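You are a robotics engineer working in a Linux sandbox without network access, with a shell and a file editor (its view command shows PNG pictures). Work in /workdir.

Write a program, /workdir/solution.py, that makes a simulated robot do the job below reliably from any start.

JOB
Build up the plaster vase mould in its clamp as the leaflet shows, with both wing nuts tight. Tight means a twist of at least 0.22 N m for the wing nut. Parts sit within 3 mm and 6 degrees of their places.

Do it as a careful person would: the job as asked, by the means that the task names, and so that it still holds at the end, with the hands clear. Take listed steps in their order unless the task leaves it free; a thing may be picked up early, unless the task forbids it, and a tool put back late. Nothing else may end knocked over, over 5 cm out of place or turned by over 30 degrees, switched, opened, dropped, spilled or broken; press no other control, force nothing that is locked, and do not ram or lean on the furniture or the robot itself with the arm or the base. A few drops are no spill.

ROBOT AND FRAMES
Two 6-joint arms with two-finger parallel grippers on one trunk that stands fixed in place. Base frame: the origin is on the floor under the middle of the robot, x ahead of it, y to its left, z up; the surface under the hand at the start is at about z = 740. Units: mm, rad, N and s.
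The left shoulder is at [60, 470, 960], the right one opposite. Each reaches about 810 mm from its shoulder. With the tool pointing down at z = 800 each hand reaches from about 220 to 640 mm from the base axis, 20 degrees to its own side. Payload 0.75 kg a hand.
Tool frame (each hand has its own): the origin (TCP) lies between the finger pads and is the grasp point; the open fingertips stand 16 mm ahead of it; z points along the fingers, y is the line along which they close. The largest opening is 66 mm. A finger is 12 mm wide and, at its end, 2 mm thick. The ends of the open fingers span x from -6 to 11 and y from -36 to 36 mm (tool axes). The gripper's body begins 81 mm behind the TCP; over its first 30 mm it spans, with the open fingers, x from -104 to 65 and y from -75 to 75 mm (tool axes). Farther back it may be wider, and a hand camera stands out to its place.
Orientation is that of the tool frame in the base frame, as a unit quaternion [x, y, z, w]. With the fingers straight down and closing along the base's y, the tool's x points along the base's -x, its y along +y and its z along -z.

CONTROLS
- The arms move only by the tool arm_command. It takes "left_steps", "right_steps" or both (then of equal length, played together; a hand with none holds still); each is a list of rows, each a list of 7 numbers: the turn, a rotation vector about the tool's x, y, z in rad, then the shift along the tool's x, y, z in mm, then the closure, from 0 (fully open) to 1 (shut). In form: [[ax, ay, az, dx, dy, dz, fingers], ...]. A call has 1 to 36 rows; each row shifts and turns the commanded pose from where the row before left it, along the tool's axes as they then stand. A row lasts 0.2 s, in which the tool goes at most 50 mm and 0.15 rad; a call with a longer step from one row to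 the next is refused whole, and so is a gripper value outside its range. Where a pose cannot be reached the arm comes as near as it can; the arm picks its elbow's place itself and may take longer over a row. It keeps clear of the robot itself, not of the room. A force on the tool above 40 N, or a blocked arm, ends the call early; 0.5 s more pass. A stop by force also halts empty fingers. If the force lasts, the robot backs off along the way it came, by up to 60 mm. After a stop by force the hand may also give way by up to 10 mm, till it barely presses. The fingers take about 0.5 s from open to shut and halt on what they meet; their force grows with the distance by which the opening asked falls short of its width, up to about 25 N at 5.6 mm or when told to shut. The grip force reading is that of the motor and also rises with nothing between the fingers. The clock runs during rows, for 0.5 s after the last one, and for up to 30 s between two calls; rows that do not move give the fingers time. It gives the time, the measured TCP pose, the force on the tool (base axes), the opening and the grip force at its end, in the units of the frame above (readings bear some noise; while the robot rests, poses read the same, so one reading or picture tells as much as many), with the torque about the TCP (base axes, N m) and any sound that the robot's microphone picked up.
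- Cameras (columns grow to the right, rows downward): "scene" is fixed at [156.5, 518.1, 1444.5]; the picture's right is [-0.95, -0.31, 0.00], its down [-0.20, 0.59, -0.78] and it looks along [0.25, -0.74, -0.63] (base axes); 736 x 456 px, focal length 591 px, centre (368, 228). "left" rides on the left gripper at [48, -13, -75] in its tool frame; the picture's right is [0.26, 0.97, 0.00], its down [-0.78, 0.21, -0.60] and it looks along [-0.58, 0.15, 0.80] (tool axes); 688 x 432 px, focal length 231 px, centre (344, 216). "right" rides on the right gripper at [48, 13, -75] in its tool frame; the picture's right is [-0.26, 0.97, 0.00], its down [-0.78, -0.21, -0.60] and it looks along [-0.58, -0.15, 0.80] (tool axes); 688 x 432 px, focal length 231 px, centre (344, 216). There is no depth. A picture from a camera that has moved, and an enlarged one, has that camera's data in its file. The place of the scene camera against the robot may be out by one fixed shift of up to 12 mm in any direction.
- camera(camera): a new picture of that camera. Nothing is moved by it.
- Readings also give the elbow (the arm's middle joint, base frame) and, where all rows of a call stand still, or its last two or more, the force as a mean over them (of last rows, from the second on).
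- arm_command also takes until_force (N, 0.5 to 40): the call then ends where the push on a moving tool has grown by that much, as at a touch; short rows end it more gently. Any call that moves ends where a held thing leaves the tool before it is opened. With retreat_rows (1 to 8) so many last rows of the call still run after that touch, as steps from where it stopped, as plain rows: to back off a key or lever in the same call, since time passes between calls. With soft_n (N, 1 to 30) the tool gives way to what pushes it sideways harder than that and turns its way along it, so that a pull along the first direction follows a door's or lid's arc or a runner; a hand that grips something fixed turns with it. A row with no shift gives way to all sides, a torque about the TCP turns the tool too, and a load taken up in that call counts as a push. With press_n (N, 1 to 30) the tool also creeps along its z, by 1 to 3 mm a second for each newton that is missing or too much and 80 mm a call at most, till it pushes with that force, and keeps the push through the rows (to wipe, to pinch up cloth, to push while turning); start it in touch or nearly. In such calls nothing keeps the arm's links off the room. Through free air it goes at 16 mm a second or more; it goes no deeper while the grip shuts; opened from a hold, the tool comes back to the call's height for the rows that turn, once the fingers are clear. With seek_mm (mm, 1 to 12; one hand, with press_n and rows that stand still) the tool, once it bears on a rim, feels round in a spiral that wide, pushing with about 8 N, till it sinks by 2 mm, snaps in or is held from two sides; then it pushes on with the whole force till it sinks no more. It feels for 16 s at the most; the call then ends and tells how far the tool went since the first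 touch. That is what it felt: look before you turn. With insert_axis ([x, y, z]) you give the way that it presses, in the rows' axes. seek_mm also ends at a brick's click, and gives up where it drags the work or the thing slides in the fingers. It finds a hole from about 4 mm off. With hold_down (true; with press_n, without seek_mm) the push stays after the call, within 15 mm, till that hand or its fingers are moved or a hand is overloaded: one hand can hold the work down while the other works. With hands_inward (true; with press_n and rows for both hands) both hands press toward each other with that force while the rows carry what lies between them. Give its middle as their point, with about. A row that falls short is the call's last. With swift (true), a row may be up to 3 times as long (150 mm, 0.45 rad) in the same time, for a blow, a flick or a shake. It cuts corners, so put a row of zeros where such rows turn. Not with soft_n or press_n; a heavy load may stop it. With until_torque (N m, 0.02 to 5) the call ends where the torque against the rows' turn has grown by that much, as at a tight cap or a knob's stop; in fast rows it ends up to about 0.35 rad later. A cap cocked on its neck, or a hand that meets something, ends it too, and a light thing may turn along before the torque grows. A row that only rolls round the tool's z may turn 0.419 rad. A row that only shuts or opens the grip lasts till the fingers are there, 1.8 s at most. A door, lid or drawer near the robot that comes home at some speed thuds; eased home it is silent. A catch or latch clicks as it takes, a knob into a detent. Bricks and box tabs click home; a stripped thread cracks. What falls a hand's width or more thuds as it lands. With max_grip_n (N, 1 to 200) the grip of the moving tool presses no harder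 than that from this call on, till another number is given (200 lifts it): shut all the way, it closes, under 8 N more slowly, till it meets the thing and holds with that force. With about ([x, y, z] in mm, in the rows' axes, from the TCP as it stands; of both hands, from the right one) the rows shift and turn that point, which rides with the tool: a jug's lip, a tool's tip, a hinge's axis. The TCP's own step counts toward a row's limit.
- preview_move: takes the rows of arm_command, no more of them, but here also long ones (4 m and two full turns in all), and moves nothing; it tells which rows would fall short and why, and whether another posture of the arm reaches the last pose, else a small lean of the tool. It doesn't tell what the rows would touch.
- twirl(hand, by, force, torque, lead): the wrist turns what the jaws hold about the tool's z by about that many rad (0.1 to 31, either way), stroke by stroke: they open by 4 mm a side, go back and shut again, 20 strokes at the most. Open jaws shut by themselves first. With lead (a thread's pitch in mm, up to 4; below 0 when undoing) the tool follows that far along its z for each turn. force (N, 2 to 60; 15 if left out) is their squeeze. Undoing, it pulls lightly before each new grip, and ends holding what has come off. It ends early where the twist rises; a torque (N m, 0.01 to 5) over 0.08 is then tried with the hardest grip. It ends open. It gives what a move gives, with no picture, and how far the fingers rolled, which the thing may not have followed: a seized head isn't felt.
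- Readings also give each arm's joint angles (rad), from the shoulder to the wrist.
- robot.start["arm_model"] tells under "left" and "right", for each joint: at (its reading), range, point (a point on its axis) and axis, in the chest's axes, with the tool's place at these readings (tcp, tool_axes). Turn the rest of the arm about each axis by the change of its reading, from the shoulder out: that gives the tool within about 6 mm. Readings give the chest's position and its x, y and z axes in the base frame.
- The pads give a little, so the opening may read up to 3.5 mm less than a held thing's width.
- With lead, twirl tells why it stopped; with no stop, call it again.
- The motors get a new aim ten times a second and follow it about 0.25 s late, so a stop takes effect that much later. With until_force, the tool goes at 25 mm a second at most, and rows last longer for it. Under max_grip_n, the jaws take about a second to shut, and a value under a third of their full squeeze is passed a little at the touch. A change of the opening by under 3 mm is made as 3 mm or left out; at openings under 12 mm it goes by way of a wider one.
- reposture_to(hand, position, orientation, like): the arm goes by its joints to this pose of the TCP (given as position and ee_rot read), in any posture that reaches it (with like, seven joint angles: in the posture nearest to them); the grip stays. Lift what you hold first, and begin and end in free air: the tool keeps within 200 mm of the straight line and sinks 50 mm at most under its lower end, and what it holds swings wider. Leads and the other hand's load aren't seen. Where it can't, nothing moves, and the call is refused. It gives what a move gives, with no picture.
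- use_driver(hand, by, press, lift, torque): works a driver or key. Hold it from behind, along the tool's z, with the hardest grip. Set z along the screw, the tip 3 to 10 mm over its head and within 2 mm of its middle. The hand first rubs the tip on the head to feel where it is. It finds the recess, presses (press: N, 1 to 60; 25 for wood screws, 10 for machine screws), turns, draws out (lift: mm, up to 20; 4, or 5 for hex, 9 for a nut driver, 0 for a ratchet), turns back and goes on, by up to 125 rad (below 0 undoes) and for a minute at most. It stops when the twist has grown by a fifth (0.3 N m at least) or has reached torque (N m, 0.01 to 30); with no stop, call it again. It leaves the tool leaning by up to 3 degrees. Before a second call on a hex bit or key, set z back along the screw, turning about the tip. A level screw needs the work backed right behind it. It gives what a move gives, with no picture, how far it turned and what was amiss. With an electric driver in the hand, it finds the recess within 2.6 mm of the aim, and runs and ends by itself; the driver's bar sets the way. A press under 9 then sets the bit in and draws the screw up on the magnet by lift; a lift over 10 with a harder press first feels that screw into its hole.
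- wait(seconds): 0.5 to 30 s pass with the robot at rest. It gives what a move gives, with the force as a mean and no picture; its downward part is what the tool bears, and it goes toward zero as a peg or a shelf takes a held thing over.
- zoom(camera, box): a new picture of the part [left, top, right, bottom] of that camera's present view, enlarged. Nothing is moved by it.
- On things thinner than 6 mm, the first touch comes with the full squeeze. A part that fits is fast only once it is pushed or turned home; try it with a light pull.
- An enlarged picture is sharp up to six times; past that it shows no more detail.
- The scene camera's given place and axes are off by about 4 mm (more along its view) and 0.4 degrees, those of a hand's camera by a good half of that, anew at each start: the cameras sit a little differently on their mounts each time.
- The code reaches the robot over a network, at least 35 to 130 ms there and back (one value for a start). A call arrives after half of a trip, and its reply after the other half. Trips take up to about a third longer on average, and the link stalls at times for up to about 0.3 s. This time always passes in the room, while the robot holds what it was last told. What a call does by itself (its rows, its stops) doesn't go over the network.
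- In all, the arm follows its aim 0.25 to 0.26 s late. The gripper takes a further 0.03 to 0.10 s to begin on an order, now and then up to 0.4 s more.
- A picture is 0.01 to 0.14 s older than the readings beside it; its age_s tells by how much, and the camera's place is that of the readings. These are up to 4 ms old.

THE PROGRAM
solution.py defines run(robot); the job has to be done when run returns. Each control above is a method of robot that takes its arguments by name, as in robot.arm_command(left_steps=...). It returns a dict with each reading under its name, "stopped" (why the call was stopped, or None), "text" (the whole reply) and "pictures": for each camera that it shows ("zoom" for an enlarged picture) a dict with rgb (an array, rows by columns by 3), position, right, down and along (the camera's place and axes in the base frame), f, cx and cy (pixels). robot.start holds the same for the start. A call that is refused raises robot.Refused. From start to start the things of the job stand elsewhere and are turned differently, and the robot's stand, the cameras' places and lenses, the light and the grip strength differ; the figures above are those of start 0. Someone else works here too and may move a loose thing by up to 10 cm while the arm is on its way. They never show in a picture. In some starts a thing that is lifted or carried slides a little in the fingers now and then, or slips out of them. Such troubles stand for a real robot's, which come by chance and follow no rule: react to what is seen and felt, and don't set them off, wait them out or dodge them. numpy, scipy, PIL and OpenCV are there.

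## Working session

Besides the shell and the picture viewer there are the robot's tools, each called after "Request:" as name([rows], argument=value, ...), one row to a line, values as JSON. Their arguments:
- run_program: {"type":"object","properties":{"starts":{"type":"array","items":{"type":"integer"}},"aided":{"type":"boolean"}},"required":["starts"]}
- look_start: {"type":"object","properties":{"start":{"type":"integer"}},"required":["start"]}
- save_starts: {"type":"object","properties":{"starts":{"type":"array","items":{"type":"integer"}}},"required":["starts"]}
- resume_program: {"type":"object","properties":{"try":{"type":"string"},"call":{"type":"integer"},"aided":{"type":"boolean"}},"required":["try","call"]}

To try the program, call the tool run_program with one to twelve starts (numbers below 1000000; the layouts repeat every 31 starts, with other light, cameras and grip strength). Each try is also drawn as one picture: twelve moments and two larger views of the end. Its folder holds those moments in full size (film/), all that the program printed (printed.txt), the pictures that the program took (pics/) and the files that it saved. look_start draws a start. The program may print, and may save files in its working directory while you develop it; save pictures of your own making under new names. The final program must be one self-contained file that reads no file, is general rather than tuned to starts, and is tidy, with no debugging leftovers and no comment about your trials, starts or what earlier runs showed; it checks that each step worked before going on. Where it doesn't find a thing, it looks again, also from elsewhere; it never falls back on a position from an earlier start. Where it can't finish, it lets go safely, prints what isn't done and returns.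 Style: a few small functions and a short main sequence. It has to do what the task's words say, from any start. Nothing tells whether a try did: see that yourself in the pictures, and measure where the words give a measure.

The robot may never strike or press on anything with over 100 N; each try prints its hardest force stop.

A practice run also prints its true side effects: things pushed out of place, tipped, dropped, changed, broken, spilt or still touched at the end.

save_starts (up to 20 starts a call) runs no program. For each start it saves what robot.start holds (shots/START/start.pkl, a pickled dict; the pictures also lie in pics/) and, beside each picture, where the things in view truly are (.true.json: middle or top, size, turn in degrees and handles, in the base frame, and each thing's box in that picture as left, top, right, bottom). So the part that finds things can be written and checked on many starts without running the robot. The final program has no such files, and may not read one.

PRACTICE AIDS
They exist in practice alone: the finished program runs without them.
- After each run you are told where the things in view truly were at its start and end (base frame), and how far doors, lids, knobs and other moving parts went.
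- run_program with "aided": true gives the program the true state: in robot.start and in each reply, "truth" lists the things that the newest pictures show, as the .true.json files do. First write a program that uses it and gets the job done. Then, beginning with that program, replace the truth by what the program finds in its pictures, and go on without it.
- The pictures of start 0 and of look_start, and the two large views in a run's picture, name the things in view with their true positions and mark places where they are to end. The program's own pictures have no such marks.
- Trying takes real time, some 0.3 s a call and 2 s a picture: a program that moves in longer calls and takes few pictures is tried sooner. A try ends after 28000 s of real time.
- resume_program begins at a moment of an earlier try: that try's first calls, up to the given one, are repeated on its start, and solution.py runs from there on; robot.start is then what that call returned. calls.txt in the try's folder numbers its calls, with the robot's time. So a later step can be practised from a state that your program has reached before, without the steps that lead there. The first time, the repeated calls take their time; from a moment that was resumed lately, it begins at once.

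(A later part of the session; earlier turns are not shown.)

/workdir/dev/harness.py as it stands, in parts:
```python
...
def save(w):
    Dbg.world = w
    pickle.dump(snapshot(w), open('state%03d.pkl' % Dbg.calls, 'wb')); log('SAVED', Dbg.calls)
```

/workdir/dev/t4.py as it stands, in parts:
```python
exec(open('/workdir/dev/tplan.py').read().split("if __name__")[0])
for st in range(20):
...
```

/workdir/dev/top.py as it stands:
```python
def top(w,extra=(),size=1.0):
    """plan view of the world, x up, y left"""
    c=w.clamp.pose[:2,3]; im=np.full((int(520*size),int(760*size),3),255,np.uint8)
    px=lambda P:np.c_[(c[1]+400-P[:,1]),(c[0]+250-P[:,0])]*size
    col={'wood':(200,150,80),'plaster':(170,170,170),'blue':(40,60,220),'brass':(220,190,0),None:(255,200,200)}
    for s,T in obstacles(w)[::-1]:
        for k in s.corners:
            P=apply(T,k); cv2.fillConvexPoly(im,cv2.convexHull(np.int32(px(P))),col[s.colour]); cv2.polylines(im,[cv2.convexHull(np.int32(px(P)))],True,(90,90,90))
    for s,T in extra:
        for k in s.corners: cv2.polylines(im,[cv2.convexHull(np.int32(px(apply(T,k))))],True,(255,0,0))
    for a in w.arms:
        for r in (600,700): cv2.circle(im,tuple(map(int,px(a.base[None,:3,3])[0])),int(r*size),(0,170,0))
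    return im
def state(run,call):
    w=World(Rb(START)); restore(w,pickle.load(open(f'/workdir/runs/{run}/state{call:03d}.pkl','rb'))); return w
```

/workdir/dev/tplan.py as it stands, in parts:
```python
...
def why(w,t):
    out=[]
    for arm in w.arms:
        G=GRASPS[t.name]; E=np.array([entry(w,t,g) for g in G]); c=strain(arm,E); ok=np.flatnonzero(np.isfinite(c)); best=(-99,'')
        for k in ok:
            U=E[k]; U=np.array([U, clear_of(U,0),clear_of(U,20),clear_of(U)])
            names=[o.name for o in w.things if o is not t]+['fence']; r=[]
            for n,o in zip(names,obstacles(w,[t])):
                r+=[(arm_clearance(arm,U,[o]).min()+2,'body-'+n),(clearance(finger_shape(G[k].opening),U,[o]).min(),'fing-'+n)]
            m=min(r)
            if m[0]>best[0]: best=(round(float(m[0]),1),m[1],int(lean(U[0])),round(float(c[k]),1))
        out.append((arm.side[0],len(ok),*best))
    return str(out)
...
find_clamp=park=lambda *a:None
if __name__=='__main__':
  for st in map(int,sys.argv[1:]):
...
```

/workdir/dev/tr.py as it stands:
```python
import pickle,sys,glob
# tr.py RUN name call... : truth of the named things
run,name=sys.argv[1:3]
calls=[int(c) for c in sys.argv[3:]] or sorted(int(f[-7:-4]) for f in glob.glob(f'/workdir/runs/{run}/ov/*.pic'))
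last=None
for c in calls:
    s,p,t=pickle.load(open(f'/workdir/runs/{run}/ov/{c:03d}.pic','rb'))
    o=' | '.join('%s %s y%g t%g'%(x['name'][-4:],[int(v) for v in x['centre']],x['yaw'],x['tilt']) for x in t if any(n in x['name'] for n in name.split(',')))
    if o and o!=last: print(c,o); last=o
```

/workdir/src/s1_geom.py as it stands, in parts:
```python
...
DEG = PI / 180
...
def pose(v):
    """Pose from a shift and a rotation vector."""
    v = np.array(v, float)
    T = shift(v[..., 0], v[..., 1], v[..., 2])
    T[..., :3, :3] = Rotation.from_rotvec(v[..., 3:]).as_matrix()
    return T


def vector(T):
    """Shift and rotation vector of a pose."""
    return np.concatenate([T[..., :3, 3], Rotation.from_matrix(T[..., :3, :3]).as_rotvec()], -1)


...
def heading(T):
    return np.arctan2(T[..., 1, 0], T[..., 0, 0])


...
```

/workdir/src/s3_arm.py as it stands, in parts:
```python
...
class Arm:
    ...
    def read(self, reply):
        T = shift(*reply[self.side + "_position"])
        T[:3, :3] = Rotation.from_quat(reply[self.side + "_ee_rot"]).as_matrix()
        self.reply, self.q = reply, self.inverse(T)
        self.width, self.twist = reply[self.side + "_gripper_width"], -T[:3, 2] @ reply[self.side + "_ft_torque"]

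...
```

View /workdir/pics/m.png

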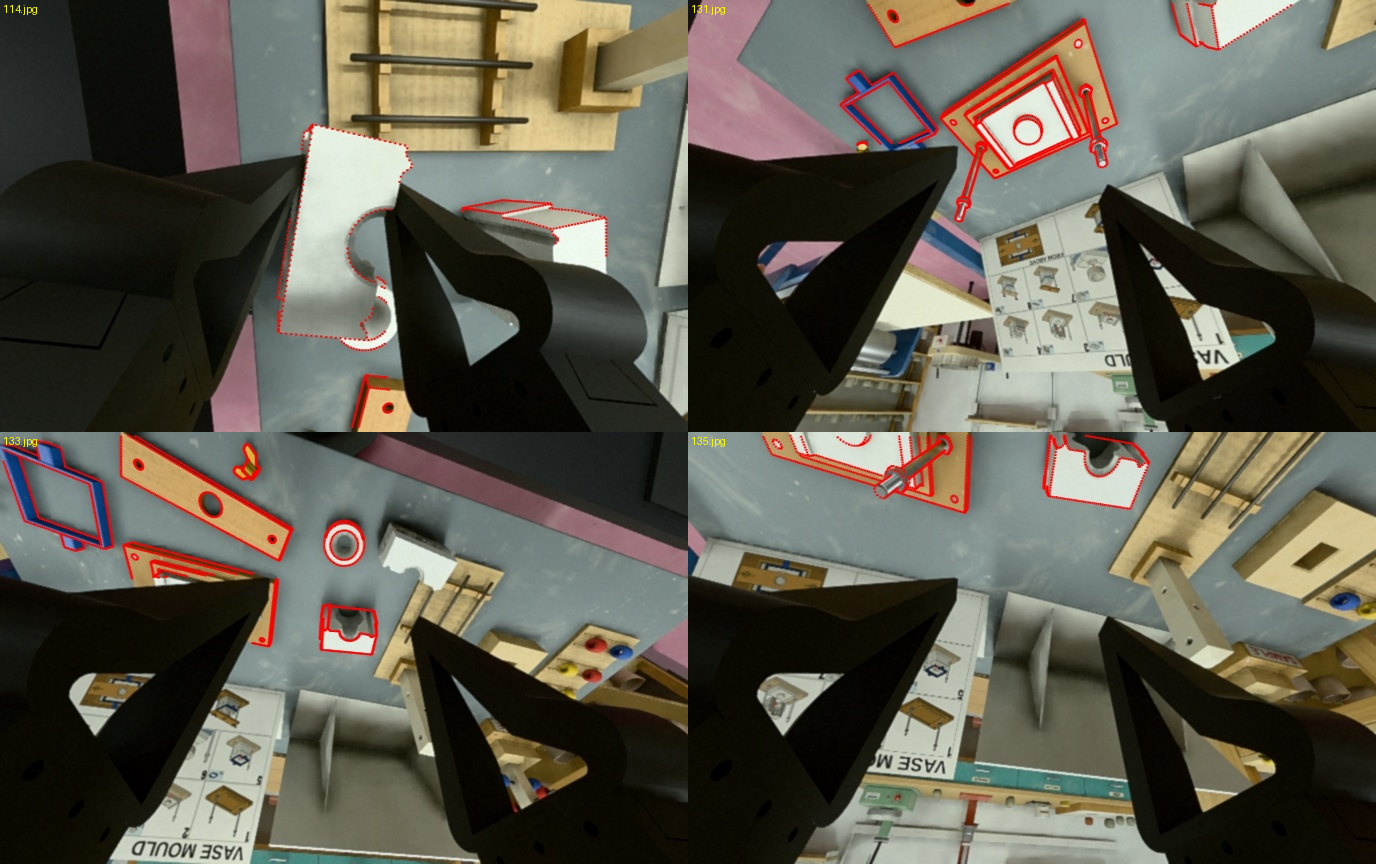

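```bash
cd /workdir && for r in 31 33 36 37 38 39 47 42; do echo "== $r"; awk '/BRING mould/{c++} /BRING band/{c=0} c>=1' runs/031_start$r/log.txt | grep -E "leave_in|inspect|sits|PICK" | cut -c1-150 | sed 's/  */ /g' | head -14; done
```

```text
== 31
 92 PICK left mould half w37 lean 18 tw wide at [ 229.2 -68.5 -0.2 -0. 0. -140.1] t686
116 PICK right mould half w37 lean 12 tw wide at [223.1 198.8 0.2 -0. 0.1 150. ] t760
149 leave_in_place fo[-0.1 -0.4 18. -0.3 -0.1 -0.5] mo[ -0.3 0.3 36. -0.1 0.2 -180. ]
151 inspect mould half [ -0.1 0. 36. -0.1 0.1 180. ] [0.2 0. 0.1 0. ] s0.91
151 sits mould half True [0.2 0. 0.1 0. ]
151 PICK left mould half w39 lean 21 tw shift at [169.7 -46.6 0.1 0.1 -0.1 86.8] t1482
174 PICK right mould half w37 lean 18 tw wide at [222.3 158. 0.4 -0. -0.2 -29.7] t1588
208 leave_in_place fo[-0.1 -0.3 18. -0.2 0.1 -0.3] mo[-0.4 11.6 36.1 0.6 0.4 0.4] mo[ 0. -0.5 35.7 -0.2 -0. -179.9]
217 inspect mould half [ 0.2 -1. 35.9 -0.4 -0. -0. ] [0.9 0.1 0.4 0. ] s0.85
217 sits mould half True [0.9 0.1 0.4 0. ]
219 inspect mould half [ 0.4 -2.7 36. -0.2 -0. 178.9] [2.6 0. 0.1 1.1] s0.98
221 inspect mould half [ 0.6 -3.2 36. -0.3 0.2 178.8] [3.1 0. 0.2 1.2] s0.97
223 inspect mould half [ 0.3 -2.8 36. -0.1 -0. 178.9] [2.7 0. 0.1 1.1] s0.97
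225 inspect mould half [ 0.6 -2.9 36. -0.3 -0. 178.9] [2.8 0. 0.2 1.1] s0.96
== 33
 87 PICK left mould half w37 lean 24 tw wide at [ 100.7 -71.2 -0.1 0.2 -0.3 -108.9] t603
111 PICK left mould half w37 lean 24 tw wide at [225. 158.1 -0. 0.1 -0. -30.1] t701
141 leave_in_place fo[ -0.6 0.6 18.3 0.3 0.2 -180. ] mo[ -1.6 1.1 36.8 0.5 -0.7 179.9]
143 inspect mould half [ -0.9 0.9 36. -0.1 0.2 179.8] [0.7 0. 0.2 0.2] s0.86
143 sits mould half True [0.7 0. 0.2 0.2]
143 PICK left mould half w37 lean 23 tw wide at [ 228.9 45.3 -0. 0.1 -0.2 -135.9] t1403
181 leave_in_place fo[ -0.6 0.7 18.3 0.3 0.2 -179.9] mo[ -0.9 1.1 36.2 -0.2 0.4 179.7] mo[-1.5 12.2 36.7 -0.1 -0.3 -0.1]
193 inspect mould half [-0.3 0. 36. -0.3 0. 0.1] [0.1 0. 0.3 0.1] s0.89
193 sits mould half True [0.1 0. 0.3 0.1]
195 inspect mould half [ -0.7 -1.1 36. 0.3 0.1 -179.8] [1.2 0. 0.2 0.2] s0.98
195 sits mould half True [1.2 0. 0.2 0.2]
== 36
 87 PICK left mould half w37 lean 30 tw wide at [240.8 -98.3 -0. 0. -0.2 -75.9] t1619
120 leave_in_place fo[ 0.2 -0.8 18.4 0.1 -0.2 -1.1] mo[ -0. 0.2 37.1 -0.2 -0.6 179.6]
122 inspect mould half [ 0.7 0. 36.1 -0.4 0.3 179.5] [0.3 0.1 0.3 0.5] s0.77
122 sits mould half True [0.3 0.1 0.3 0.5]
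122 PICK left mould half w37 lean 17 tw wide at [232.8 75. 0.1 0.1 -0.3 54. ] t1765
177 leave_in_place fo[ 0.7 -0.2 18.3 0.1 -0. -0.5] mo[ 0.9 12.7 36.4 0. -0.4 0.1] mo[ -0.2 -0.3 36. -0.2 0.4 179.8]
190 inspect mould half [ 0.3 -0.4 35.9 -0.4 -0. -0.6] [1. 0.1 0.4 0.6] s0.90
190 sits mould half True [1. 0.1 0.4 0.6]
192 inspect mould half [ -0.1 -2.9 36. 0.3 -0.2 -179.8] [3.6 0. 0.2 0.2] s0.97
194 inspect mould half [ -0.2 -2.9 36. 0.2 -0.2 -180. ] [3.4 0. 0.2 0. ] s0.95
196 inspect mould half [ -0.2 -3.3 36. 0.3 -0.2 -179.8] [3.9 0. 0.2 0.2] s0.95
198 inspect mould half [ -0. -3.2 36. 0.2 -0.2 -179.9] [3.7 0. 0.2 0.1] s0.94
198 sits mould half False [3.7 0. 0.2 0.1]
198 PICK right mould half w27 lean 10 tw final at [ -0. -3.2 36. 0.2 -0.2 -179.9] t2037
== 37
 98 PICK left mould half w37 lean 0 tw wide at [205.8 16.6 0.2 0. -0.1 28.3] t783
119 PICK right mould half w39 lean 39 tw shift at [223.9 82.1 0.2 0.1 -0.1 -30.3] t1449
143 PICK right mould half w37 lean 23 tw wide at [-194.8 -27.8 -0. 0. -0.1 -30.3] t1559
176 leave_in_place fo[ -1.1 0.7 18.3 -0. 0.1 179.9] mo[ -1.2 1.2 36.3 -0. 0.4 -179.4]
178 inspect mould half [ -0.9 0.9 36. 0.1 -0.3 -179.3] [0.4 0. 0.2 0.7] s0.92
178 sits mould half True [0.4 0. 0.2 0.7]
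178 PICK right mould half w37 lean 0 tw wide at [-18. 123.5 -0.1 0.1 -0.2 172.7] t1688
213 leave_in_place fo[ -0.9 0.9 18.2 0.1 -0. -180. ] mo[ -1. 0.7 35.8 0. -0.3 -179.4] mo[-0.2 14.6 37.2 0.7 -0.3 -0.1]
223 inspect mould half [-0.1 -0.4 36. -0.3 -0.1 0.1] [1. 0. 0.3 0.1] s0.96
223 sits mould half True [1. 0. 0.3 0.1]
225 inspect mould half [ -0.8 -1.9 36. 0.2 -0.1 -178.7] [2.5 0. 0.1 1.3] s0.96
227 inspect mould half [ -0.8 -1.8 36. -0. -0.1 -178.9] [2.3 0. 0. 1.1] s0.96
227 sits mould half True [2.3 0. 0. 1.1]
== 38
122 PICK left mould half w37 lean 0 tw wide at [208.8 -49.6 0.1 -0.1 0.1 84.8] t1535
142 PICK left mould half w37 lean 24 tw wide at [ 187.7 8.9 0. -0.1 -0. -179.6] t1610
171 leave_in_place fo[ 0.1 0.7 18.1 0. -0.2 180. ] mo[ -0.5 1.2 36.2 0.3 -0. 179.9]
173 inspect mould half [ -0.3 0.9 36.1 0.1 0.4 179.9] [0.6 0.1 0.2 0.1] s0.79
173 sits mould half True [0.6 0.1 0.2 0.1]
173 PICK left mould half w37 lean 12 tw wide at [ 230.1 163. 0.1 0.3 -0.2 -136.5] t1730
206 leave_in_place fo[ 0.1 0.8 18.1 -0. -0.1 179.9] mo[ 0.4 13.8 36.2 0. 0.4 0.4] mo[ -0.2 1.2 36.1 0.4 0.2 179.8]
220 inspect mould half [ 0.6 -0.2 35.9 0.2 -0.1 0.3] [0.6 0.1 0.2 0.3] s0.90
220 sits mould half True [0.6 0.1 0.2 0.3]
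222 inspect mould half [ -0.2 -1.6 36.1 -0. -0.1 -179.3] [1.8 0.1 0.1 0.7] s0.84
222 sits mould half True [1.8 0.1 0.1 0.7]
== 39
 82 PICK left mould half w37 lean 36 tw wide at [ 205.8 -112.7 0.2 -0.3 0.1 53.5] t718
108 PICK right mould half w37 lean 30 tw wide at [225.6 195.6 0.3 -0.1 0.2 119.9] t808
145 leave_in_place fo[ -0.6 0.6 18.2 -0.3 0.2 -179.8] mo[ -0. 0. 36.4 0.3 0.5 -179.8]
147 inspect mould half [ 0.4 0.1 36. -0.3 0.4 179.9] [0.8 0. 0.3 0.1] s0.89
147 sits mould half True [0.8 0. 0.3 0.1]
147 PICK right mould half w37 lean 18 tw wide at [129. 88.8 0.2 -0. -0.1 -3.6] t1567
186 leave_in_place fo[ -0.6 0.7 18.2 -0.3 0.2 -179.8] mo[ 0.6 10.6 36.2 -0.3 0.2 0.6] mo[ 1.1 -0.6 35.6 -0.2 0.3 179.5]
196 inspect mould half [ 0.7 0.3 35.9 -0.4 -0. -0.3] [0.8 0.1 0.4 0.3] s0.95
196 sits mould half True [0.8 0.1 0.4 0.3]
198 inspect mould half [ 0.2 -3.1 36. 0.2 -0.3 -179.2] [4. 0. 0.2 0.8] s0.97
200 inspect mould half [ -0. -3.2 36.2 0.3 -0.4 -179.1] [4.1 0.2 0.3 0.9] s0.97
202 inspect mould half [ 0.1 -3.7 36. 0.2 -0.4 -179.1] [4.5 0. 0.3 0.9] s0.98
204 inspect mould half [ 0. -3.4 36.1 0.3 -0.3 -179.1] [4.2 0.1 0.2 0.9] s0.97
204 sits mould half False [4.2 0.1 0.2 0.9]
== 47
 99 PICK left mould half w37 lean 6 tw wide at [144.9 -76.8 -0.4 0.3 0.1 85.6] t1387
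130 leave_in_place fo[-0.7 0.8 18.2 0.2 -0.1 -0.3] mo[ -0.9 -0.1 37.1 0.1 0.4 179.7]
132 inspect mould half [ -1. -0.2 36.1 0.2 0.3 179.7] [1. 0.1 0.2 0.3] s0.87
132 sits mould half True [1. 0.1 0.2 0.3]
132 PICK left mould half w37 lean 0 tw wide at [229.5 -40.2 -0. -0.1 -0.1 56.7] t1537
159 leave_in_place fo[-0.4 0.9 18.2 0.2 0. -0.3] mo[ 0. 13. 36.2 -0.1 -0.2 0.1] mo[ -0.8 -0.6 35.9 -0. -0.6 -180. ]
168 inspect mould half [-0.6 -0.4 36. -0.3 -0. -0.1] [1.1 0. 0.3 0.1] s0.81
168 sits mould half True [1.1 0. 0.3 0.1]
170 inspect mould half [ -0.4 -1. 36.1 0.2 -0. 178.6] [1.6 0.1 0.1 1.4] s0.85
170 sits mould half True [1.6 0.1 0.1 1.4]
== 42
 56 PICK right mould half w37 lean 29 tw wide at [ -19.3 -112. 0.2 -0.2 0.1 -14.1] t545
 75 PICK right mould half w37 lean 18 tw wide at [-196.5 -64.9 -0. 0.2 -0. -150.9] t620
106 leave_in_place fo[ 0.2 0.4 18.5 0. 0.1 -0. ] mo[ 0.1 0.2 36.3 -0.5 0.5 -179.8]
108 inspect mould half [ 0.7 0.1 36. 0.1 -0.3 -179.9] [0.8 0. 0.2 0.1] s0.87
108 sits mould half True [0.8 0. 0.2 0.1]
108 PICK left mould half w37 lean 23 tw wide at [ 205.4 10.5 0.3 0.1 -0. -146.5] t722
149 leave_in_place fo[ 0.3 0.8 18.5 0.1 -0.1 -0. ] mo[ 0.7 0.7 36.5 0.2 -0.2 -179.8] mo[-0.7 13.9 36.4 0.8 0.5 0.9]
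161 inspect mould half [ 0.7 -0.5 35.9 -0.2 -0.1 0. ] [1.2 0.1 0.2 0. ] s0.91
161 sits mould half True [1.2 0.1 0.2 0. ]
163 inspect mould half [ 0.2 -1.7 36. 0.1 -0.1 -178.4] [2.4 0. 0.1 1.6] s0.92
163 sits mould half True [2.4 0. 0.1 1.6]
```

```bash
cd /workdir && python3 dev/tr.py 031_start36 half,piece | awk '$1>110 && $1<200'; awk '$1>=160 && $1<=198' runs/031_start36/log.txt | grep -v ' look ' | cut -c1-150
```

```text
113 iece [441, -30, 772] y90 t0 | half [460, -31, 818] y-90 t1 | half [355, 188, 780] y144 t0
118 iece [440, -29, 772] y90 t0 | half [458, -30, 817] y-90 t1 | half [355, 188, 780] y144 t0
122 iece [440, -29, 772] y90 t0 | half [458, -30, 816] y-91 t0 | half [355, 188, 780] y144 t0
131 iece [440, -29, 772] y90 t0 | half [458, -30, 816] y-91 t0 | half [353, 188, 808] y144 t0
134 iece [440, -29, 772] y90 t0 | half [458, -30, 816] y-91 t0 | half [380, -2, 975] y91 t1
136 iece [440, -29, 772] y90 t0 | half [458, -30, 816] y-91 t0 | half [397, -29, 848] y90 t0
138 iece [440, -29, 772] y90 t0 | half [458, -30, 816] y-91 t0 | half [411, -31, 835] y90 t1
144 iece [440, -29, 772] y90 t0 | half [458, -30, 816] y-91 t0 | half [410, -32, 830] y90 t2
148 iece [440, -29, 772] y90 t0 | half [458, -30, 816] y-91 t0 | half [410, -30, 821] y90 t1
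158 iece [440, -30, 772] y90 t0 | half [458, -30, 816] y-90 t0 | half [410, -33, 821] y90 t3
161 iece [440, -30, 772] y90 t0 | half [458, -30, 816] y-90 t0 | half [411, -33, 843] y90 t2
165 iece [440, -30, 772] y90 t0 | half [458, -30, 816] y-90 t0 | half [410, -32, 829] y90 t1
169 iece [440, -30, 772] y90 t0 | half [458, -30, 816] y-90 t0 | half [408, -29, 816] y90 t0
175 iece [440, -30, 772] y90 t0 | half [458, -30, 816] y-90 t0 | half [409, -30, 816] y90 t0
182 iece [440, -30, 772] y90 t0 | half [461, -31, 816] y-90 t0 | half [410, -30, 816] y90 t0
190 iece [441, -30, 772] y90 t0 | half [461, -31, 816] y-90 t0 | half [423, -30, 816] y90 t0
160   move  miss [-1.3  1.1 -7.6  0.2  0.5  0.3] F [-2.3  6.2 -2.3]
161   check_hold 0.5 [-3.1  9.1 63.6 -1.3  1.  -0.5]
162   move  miss [ 1.5  0.7  0.7  0.  -0.2  0.1] F [-6.4  7.4 -2.4]
164   trim True [-0.1  0.2  0.6  0.1 -0.1  0.3]
165   check_hold 0.2 [-2.1 11.  49.3 -0.4  0.8 -0.2]
168   sink 11.2 [-0.2 12.7 40.8  0.1  0.1 -0.3] F [-7.3 10.9  2.3]
169   check_hold 0.6 [-0.1 13.1 41.2  0.  -0.1 -0.1]
170   move touch miss [ 1.1  0.7  2.4 -0.2 -0.3  0.1] F [ 10.5 -12.7  -2.6]
171   trim True [ 0.2 -0.7  2.3 -0.2  0.  -0.2]
174   sink 2.2 [ 0.5 12.7 36.2  0.1 -0.3  0.2] F [ 3.8 -4.6  8.8]
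175   check_hold 0.3 [ 0.9 12.7 36.4  0.  -0.4  0.1]
175 LEAVE_IN_PLACE [ 0.9 12.7 36.4  0.  -0.4  0.1] t1934
176   grip 40.4 -> 40.6 0.0N
177   move  miss [-1.  -1.1 -2.  -0.   0.  -0.2] F [-5.3  5.5 -2.9]
177   leave_in_place fo[ 0.7 -0.2 18.3  0.1 -0.  -0.5] mo[ 0.9 12.7 36.4  0.  -0.4  0.1] mo[ -0.2  -0.3  36.   -0.2   0.4 179.8]
179   travel [ 5.  -2.6 -2.7  1.9  1.7 -0.2]
181   travel [ 3.8 -2.6  5.3  0.7  0.4 -0.3]
183   move  miss [ 0.4  0.1  2.1  0.3  0.3 -0.4] F [0.7 2.9 2.4]
185   move touch miss [ 4.6  0.7  3.8  0.3 -0.4 -0. ] F [-7.1 -6.9  1.1]
187   trim True [ 0.5 -1.2  0.2 -0.9 -0.3  0.1]
188   move touch miss [ 3.4  1.1  4.3  0.7 -0.7  0.1] F [-0.6 -2.2 -4.4]
189   travel [ 2.8 -0.7  2.7  0.1 -0.6 -0.4]
190   inspect mould half [ 0.3 -0.4 35.9 -0.4 -0.  -0.6] [1.  0.1 0.4 0.6] s0.90
190   sits mould half True [1.  0.1 0.4 0.6]
190 SAVED 190
190 BRING mould half t1998
191   travel [-0.2 -0.5  0.8 -0.1 -0.  -0.1]
192   inspect mould half [  -0.1   -2.9   36.     0.3   -0.2 -179.8] [3.6 0.  0.2 0.2] s0.97
193   travel [ 0.2 -0.7 -0.6 -0.3 -0.1 -0.1]
194   inspect mould half [  -0.2   -2.9   36.     0.2   -0.2 -180. ] [3.4 0.  0.2 0. ] s0.95
195   travel [ 1.1  1.   1.9  0.5  0.  -0.1]
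196   inspect mould half [  -0.2   -3.3   36.     0.3   -0.2 -179.8] [3.9 0.  0.2 0.2] s0.95
197   travel [-0.2 -0.  -2.2 -0.2  0.2  0.3]
198   inspect mould half [  -0.    -3.2   36.     0.2   -0.2 -179.9] [3.7 0.  0.2 0.1] s0.94
198   sits mould half False [3.7 0.  0.2 0.1]
198   plan right table final w27 lean 9 t2037
198 PICK right mould half w27 lean 10 tw final at [  -0.    -3.2   36.     0.2   -0.2 -179.9] t2037
```

```bash
cd /workdir && awk '$1>=136 && $1<=160' runs/031_start36/log.txt | cut -c1-170; for r in 31 33 36 37 38 39 47 42; do echo "== $r"; awk '/ PICK /{p=$4" "$5} / INSERT /{printf "\n %s %s:", $1, p} / sink /{n++; printf " s"} /start_thread/{printf " %s",$3} END{print ""}' runs/031_start$r/log.txt | tr '\n' ';'; echo; done
```

```text
136 look l mo90 mo89 cl83 ba100 wi92 ba92 dtool [ 0.2 -0.3  0.   0.  -0.1 -0. ] dheld[ 0.1 -0.   0.1 -0.  -0.  -0. ]
136   check_hold 0.2 [ 0.8 24.4 68.5 -0.3 -0.4 -0.3]
137   move  miss [-0.7 -1.4  1.  -0.3  0.1 -0.2] F [-7.1  6.7 -1.6]
138 look l mo89 mo97 cl90 ba100 ba87 dtool [-0.6  0.4 -0.2  0.1  0.   0.1] dheld[-0.   0.1 -0.   0.1  0.   0. ]
138   check_hold 0.1 [-1.   9.7 55.  -0.6  0.6  0.1]
139   move  miss [-1.5 -0.8  0.8 -0.1  0.1 -0. ] F [ 1.9 -1.  -0.6]
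143   trim True [-0.5  0.6 -0.4  0.3  0.1  0.1]
144 look l mo91 mo94 cl80 ba100 ba88 dtool [ 0.2  0.1  0.1 -0.  -0.   0. ] dheld[-0.   0.1  0.   0.1  0.   0. ]
144   check_hold 0.1 [-2.5 10.8 50.2 -0.6  1.  -0.1]
147   sink 12.0 [-0.6 11.8 41.1  0.   0.7 -0.4] F [-1.3  2.2  0.9]
148 look l mo87 mo94 cl84 ba98 wi92 ba91 dtool [-0.1 -0.4 -0.1  0.   0.  -0.1] dheld[ 0.1  0.3  0.   0.2 -0.   0. ]
148   check_hold 0.4 [-0.1 12.  41.3  0.2  0.6 -0.4]
149   move touch miss [-1.1  0.2 -4.2  0.2  0.3  0.2] F [-3.7  5.2 -2.2]
154   trim False [-0.8  0.9 -3.3 -0.3  0.6 -0.2]
157   sink 7.7 [-1.2 10.7 42.5 -0.8 -0.4 -0.1] F [ 2.4 -0.4  6.1]
158 look l mo89 mo94 cl85 ba98 wi96 ba92 dtool [ 0.2 -0.2  0.2  0.1 -0.1 -0. ] dheld[-3.3  0.2 -0.9  0.3  2.9 -0.2]
158   check_hold 4.6 [-4.4 11.2 41.3 -0.5  2.6 -0.3]
159   move touch miss [-0.2 -0.7 -1.8 -0.3 -0.2  0.3] F [-0.7  0.7 -7.2]
160   move  miss [-1.3  1.1 -7.6  0.2  0.5  0.3] F [-2.3  6.2 -2.3]
== 31
 s; 58 foot piece: s s s s; 131 mould half: s s s; 186 mould half: s s; 235 mould half: s s; 266 band w13: s s; 296 collar w54: s s; 329 bar w46: s s s; 407 wing nut: True; 576 wing nut: True;
== 33
 s; 54 foot piece: s s; 100 mould half:; 100 mould half: s; 120 mould half: s s; 152 mould half: s s; 204 band w13: s s; 252 collar w54: s s; 291 bar w46: s s; 344 wing nut: True s; 535 wing nut: True;
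== 36
 s; 65 foot piece: s s; 100 mould half: s s; 131 mould half: s s s s; 208 mould half: s s s s s s; 283 band w13: s s; 315 collar w54: s s; 347 bar w46: s s;
== 37
 s s; 76 foot piece: s s s s; 153 mould half: s s; 187 mould half: s s; 238 band w13: s s; 277 collar w54: s s; 312 bar w46: s s; 377 wing nut: False True s; 573 wing nut: True;
== 38
 s s; 97 foot piece: s s s; 151 mould half: s s; 182 mould half: s s s; 254 band w13: s s; 282 collar w54: s s; 308 bar w46: s s s; 370 wing nut: True s; 544 wing nut: False True;
== 39
 s; 57 foot piece: s s s; 121 mould half: s s; 156 mould half: s s; 214 mould half: s; 237 mould half: s s s; 304 mould half: s s; 336 mould half: s s; 379 band w13:; 382 band w13: s s; 410 collar w54: s s s; 457 bar w46: s s s; 508 wing nut: True s; 677 wing nut: False False True;
== 47
 s s; 76 foot piece: s s; 111 mould half: s s; 141 mould half: s s; 182 band w13: s s; 218 collar w54: s s; 249 bar w46: s s s s s; 363 wing nut: True; 554 wing nut: True;
== 42
; 33 foot piece: s s s; 84 mould half: s s; 120 mould half: s s; 172 band w13:; 175 band w13: s s; 204 collar w54: s s; 240 bar w46:; 243 bar w46:; 245 bar w46: s s s; 307 wing nut: True s; 466 wing nut: False True;
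```

```bash
cd /workdir && for d in runs/02[2-9]* runs/03*; do [ -f $d/log.txt ] && awk -v d=$d '/ PICK /{p=($4=="wing" && $6!="w11" && $10!="final")? $1" "$3" "$6" "$8" "$10 : ""} p!="" && /grip 0/{printf "%s %s -> %s ", d,p,$5; g=1} g && /pick in hand|TROUBLE/{$1="";print; g=0;p=""}' $d/log.txt; done | cut -c1-170; cat > /tmp/a.py <<'E'
import sys; sys.argv=['x']
exec(open('/workdir/dev/tplan.py').read().split("if __name__")[0].replace("+['fence']","+['leaflet','fence']"))
exec(open('/workdir/dev/top.py').read())
w=state('031_start36',53)
for t in w.nuts: print(t.pose[:3,3],heading(t.pose)/DEG,t.pose[2,:3],why(w,t))
print(vector(w.leaflet))
Image.fromarray(top(w)).save('pics/m.png')
E
export OMP_NUM_THREADS=1 OPENBLAS_NUM_THREADS=1; python3 /tmp/a.py
```

```text
runs/022_start13 374 right w38 34 0 -> 36.0  pick in hand vs plan [ 0.2 2.2 -0.4 0.1 -0.4 -0.9]
runs/022_start13 544 left w38 32 0 -> 36.2  pick in hand vs plan [ 0.4 0.9 2.1 0.2 -0.1 0.3]
runs/022_start4 368 right w38 33 0 -> 37.2  TROUBLE the left arm was stopped: stopped in row 7 (left hand): the force on the tool passed its limit at 40 N (the readings a
runs/022_start4 386 right w38 2 0 -> 36.0  pick in hand vs plan [-0.3 0.2 0.2 0.5 -0.5 -0.3]
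runs/022_start4 604 right w38 42 0 -> 36.4  pick in hand vs plan [-0.6 0.1 0.5 0.5 0.5 -0.2]
runs/022_start4 625 left w38 10 0 -> 36.0  pick in hand vs plan [-1.4 1. 2. 0.5 3.2 1. ]
runs/024_start0 326 right w38 34 0 -> 36.5  pick in hand vs plan [-0.1 3. 0.6 0.8 0.7 0.3]
runs/024_start0 466 left w38 34 0 -> 36.5  pick in hand vs plan [-0.9 2.1 2.9 0.1 2.1 -1.4]
runs/024_start0 489 right w38 10 0 -> 36.2  pick in hand vs plan [ 0.3 1.1 3.1 -0.5 -0.7 0.3]
runs/024_start1 511 right w38 37 0 -> 36.2  pick in hand vs plan [ 0.2 3.4 1.1 1.8 0. -1.9]
runs/024_start1 733 left w38 33 0 -> 36.9  pick in hand vs plan [-0.5 1.7 0.1 -0.4 0.5 -0.5]
runs/024_start1 753 right w38 23 0 -> 36.9  pick in hand vs plan [-0.4 -0.8 1. 0.6 -0.6 0.4]
runs/024_start16 20 left w32 35 0 -> 31.6  pick in hand vs plan [ 0.1 0.1 -0.7 0.6 1.6 4.2]
runs/024_start16 334 right w38 36 0 -> 37.1  pick in hand vs plan [-0.3 3.1 -0.1 1.1 0.8 0.2]
runs/024_start16 398 left w38 20 0 -> 37.1  TROUBLE the left arm was stopped: stopped in row 7 (left hand): the held thing left the tool; the commanded pose is now the me
runs/024_start17 715 right w38 32 0 -> 37.2  pick in hand vs plan [ 0.2 1.2 -1.9 0.8 -0.3 -1. ]
runs/024_start17 898 right w38 33 0 -> 37.0  pick in hand vs plan [-0.1 3.2 -1.3 1. 0.1 -1.2]
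runs/024_start17 918 right w38 29 0 -> 36.1  pick in hand vs plan [ 0.7 -1.6 0.4 -2. -0.2 0.1]
runs/024_start2 21 right w32 35 0 -> 36.0  pick in hand vs plan [ 1.8 0.4 0.4 -0.6 0.9 -0.3]
runs/024_start2 458 right w38 35 0 -> 35.7  pick in hand vs plan [ 0.4 1.8 3.1 -0. -0.4 0.8]
runs/024_start2 637 right w38 40 0 -> 35.4  pick in hand vs plan [ 0.4 1.1 3. -0.1 -2. 1.6]
runs/024_start2 658 left w38 6 0 -> 37.4  pick in hand vs plan [ 0.1 0.5 0.7 1.2 -0.9 -0.4]
runs/024_start3 494 right w38 34 0 -> 36.5  pick in hand vs plan [ 0.3 1.5 0.1 0.5 -0. 0.1]
runs/024_start5 40 left w32 34 0 -> 31.6  pick in hand vs plan [ 0.3 0.6 -0.9 1.1 0.2 -0.5]
runs/024_start5 380 right w38 35 0 -> 36.1  pick in hand vs plan [0.2 2.5 1.7 1. 0.1 1. ]
runs/024_start5 546 left w38 34 0 -> 36.1  pick in hand vs plan [-0.1 2.7 2.6 0.2 -0. 0.2]
runs/024_start6 22 left w32 35 0 -> 4.9  TROUBLE the wing nut is not where it was
runs/024_start8 295 right w38 42 0 -> 37.2  pick in hand vs plan [-0.4 -0.5 0.6 0.9 0.6 -0. ]
runs/024_start9 384 right w38 35 0 -> 35.0  pick in hand vs plan [ 0.9 0.2 6.4 -0.4 -2.8 -0.2]
runs/024_start9 572 left w38 34 0 -> 36.5  pick in hand vs plan [ 0.1 2.4 3. -0.6 0.1 0. ]
runs/027_start12 22 right w38 14 0 -> 37.5  pick in hand vs plan [ 0.4 0.6 1.1 1. -0.3 -0.6]
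runs/027_start12 46 right w32 14 0 -> 32.1  pick in hand vs plan [-3.3 1.2 2.8 0.9 14.2 3.8]
runs/027_start14 21 right w38 21 0 -> 37.4  TROUBLE the right arm was stopped: stopped in row 7 (right hand): the held thing left the tool; the commanded pose is now the 
runs/027_start14 52 left w14 13 0 -> 12.0  pick in hand vs plan [ 0.1 -0.1 -1.9 6.3 13.1 -0.1]
runs/027_start37 21 right w14 27 0 -> 10.5  pick in hand vs plan [ 0.8 -0. 1. -6.1 14.6 -9.8]
runs/027_start37 43 left w32 34 0 -> 31.7  pick in hand vs plan [-2.1 1.1 1.5 0.5 0.7 1.3]
runs/030_start10 323 left w32 13 level -> 32.2  pick in hand vs plan [ 2.5 -1.3 2.1 -0. -12.1 -0.7]
runs/030_start10 526 left w38 42 level -> 37.4  pick in hand vs plan [ 0.6 -0. 0.7 0.2 -0.8 -0.4]
runs/031_start32 22 right w14 20 shift -> 10.8  pick in hand vs plan [ -0.1 0.7 -0.6 -1.5 -19.5 9. ]
runs/031_start33 21 right w32 35 level -> 31.8  pick in hand vs plan [-0.3 0.3 -0.3 -0.4 -0.3 0.3]
runs/031_start36 42 left w32 35 level -> 6.6  TROUBLE the wing nut is not where it was
runs/031_start37 21 right w14 28 shift -> 12.4  pick in hand vs plan [ 1.4 2.1 -0.1 -3.3 6.3 -18.1]
runs/031_start37 41 left w32 34 level -> 31.7  pick in hand vs plan [-1.4 0.8 0.8 0.6 0.9 0.4]
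runs/031_start38 514 left w38 49 level -> 37.4  pick in hand vs plan [-0.7 -1. -0.3 0.2 1.8 1.7]
runs/031_start39 26 right w14 23 shift -> 10.6  pick in hand vs plan [ 1.5 0.7 -0.2 1.1 -20.2 9.7]
runs/031_start39 481 right w38 42 level -> 37.2  pick in hand vs plan [-0.2 -1.4 -0.7 -0.4 0.9 -0.7]
runs/031_start42 435 left w38 41 level -> 37.4  pick in hand vs plan [ 0.8 -0.6 0.4 1. -1.5 -0.4]
runs/031_start45 21 right w38 21 level -> 37.5  pick in hand vs plan [ 0.3 0.9 -0.9 -1.3 -1.7 -1.8]
runs/031_start45 44 left w32 14 level -> 31.6  pick in hand vs plan [2.2 1.7 2. 0.6 0. 0.6]
runs/031_start47 23 left w14 17 shift -> 10.5  pick in hand vs plan [-3.5 -1.8 1.9 -0.1 18.2 0.8]
[527.2  36.8 748.4] -9.738149077614448 [ 0.3  0.9 -0. ] [('r', 11, -7.7, 'fing-clamp', 42, 3.3), ('l', 42, -7.7, 'fing-clamp', 42, 2.6)]
[259.7 223.9 748.4] 117.733739979136 [-0.  1. -0.] [('r', 0, -99, ''), ('l', 134, 10.6, 'fing-mould half', 7, 2.2)]
[178. -51.   0.   0.   0.  -0.]
```

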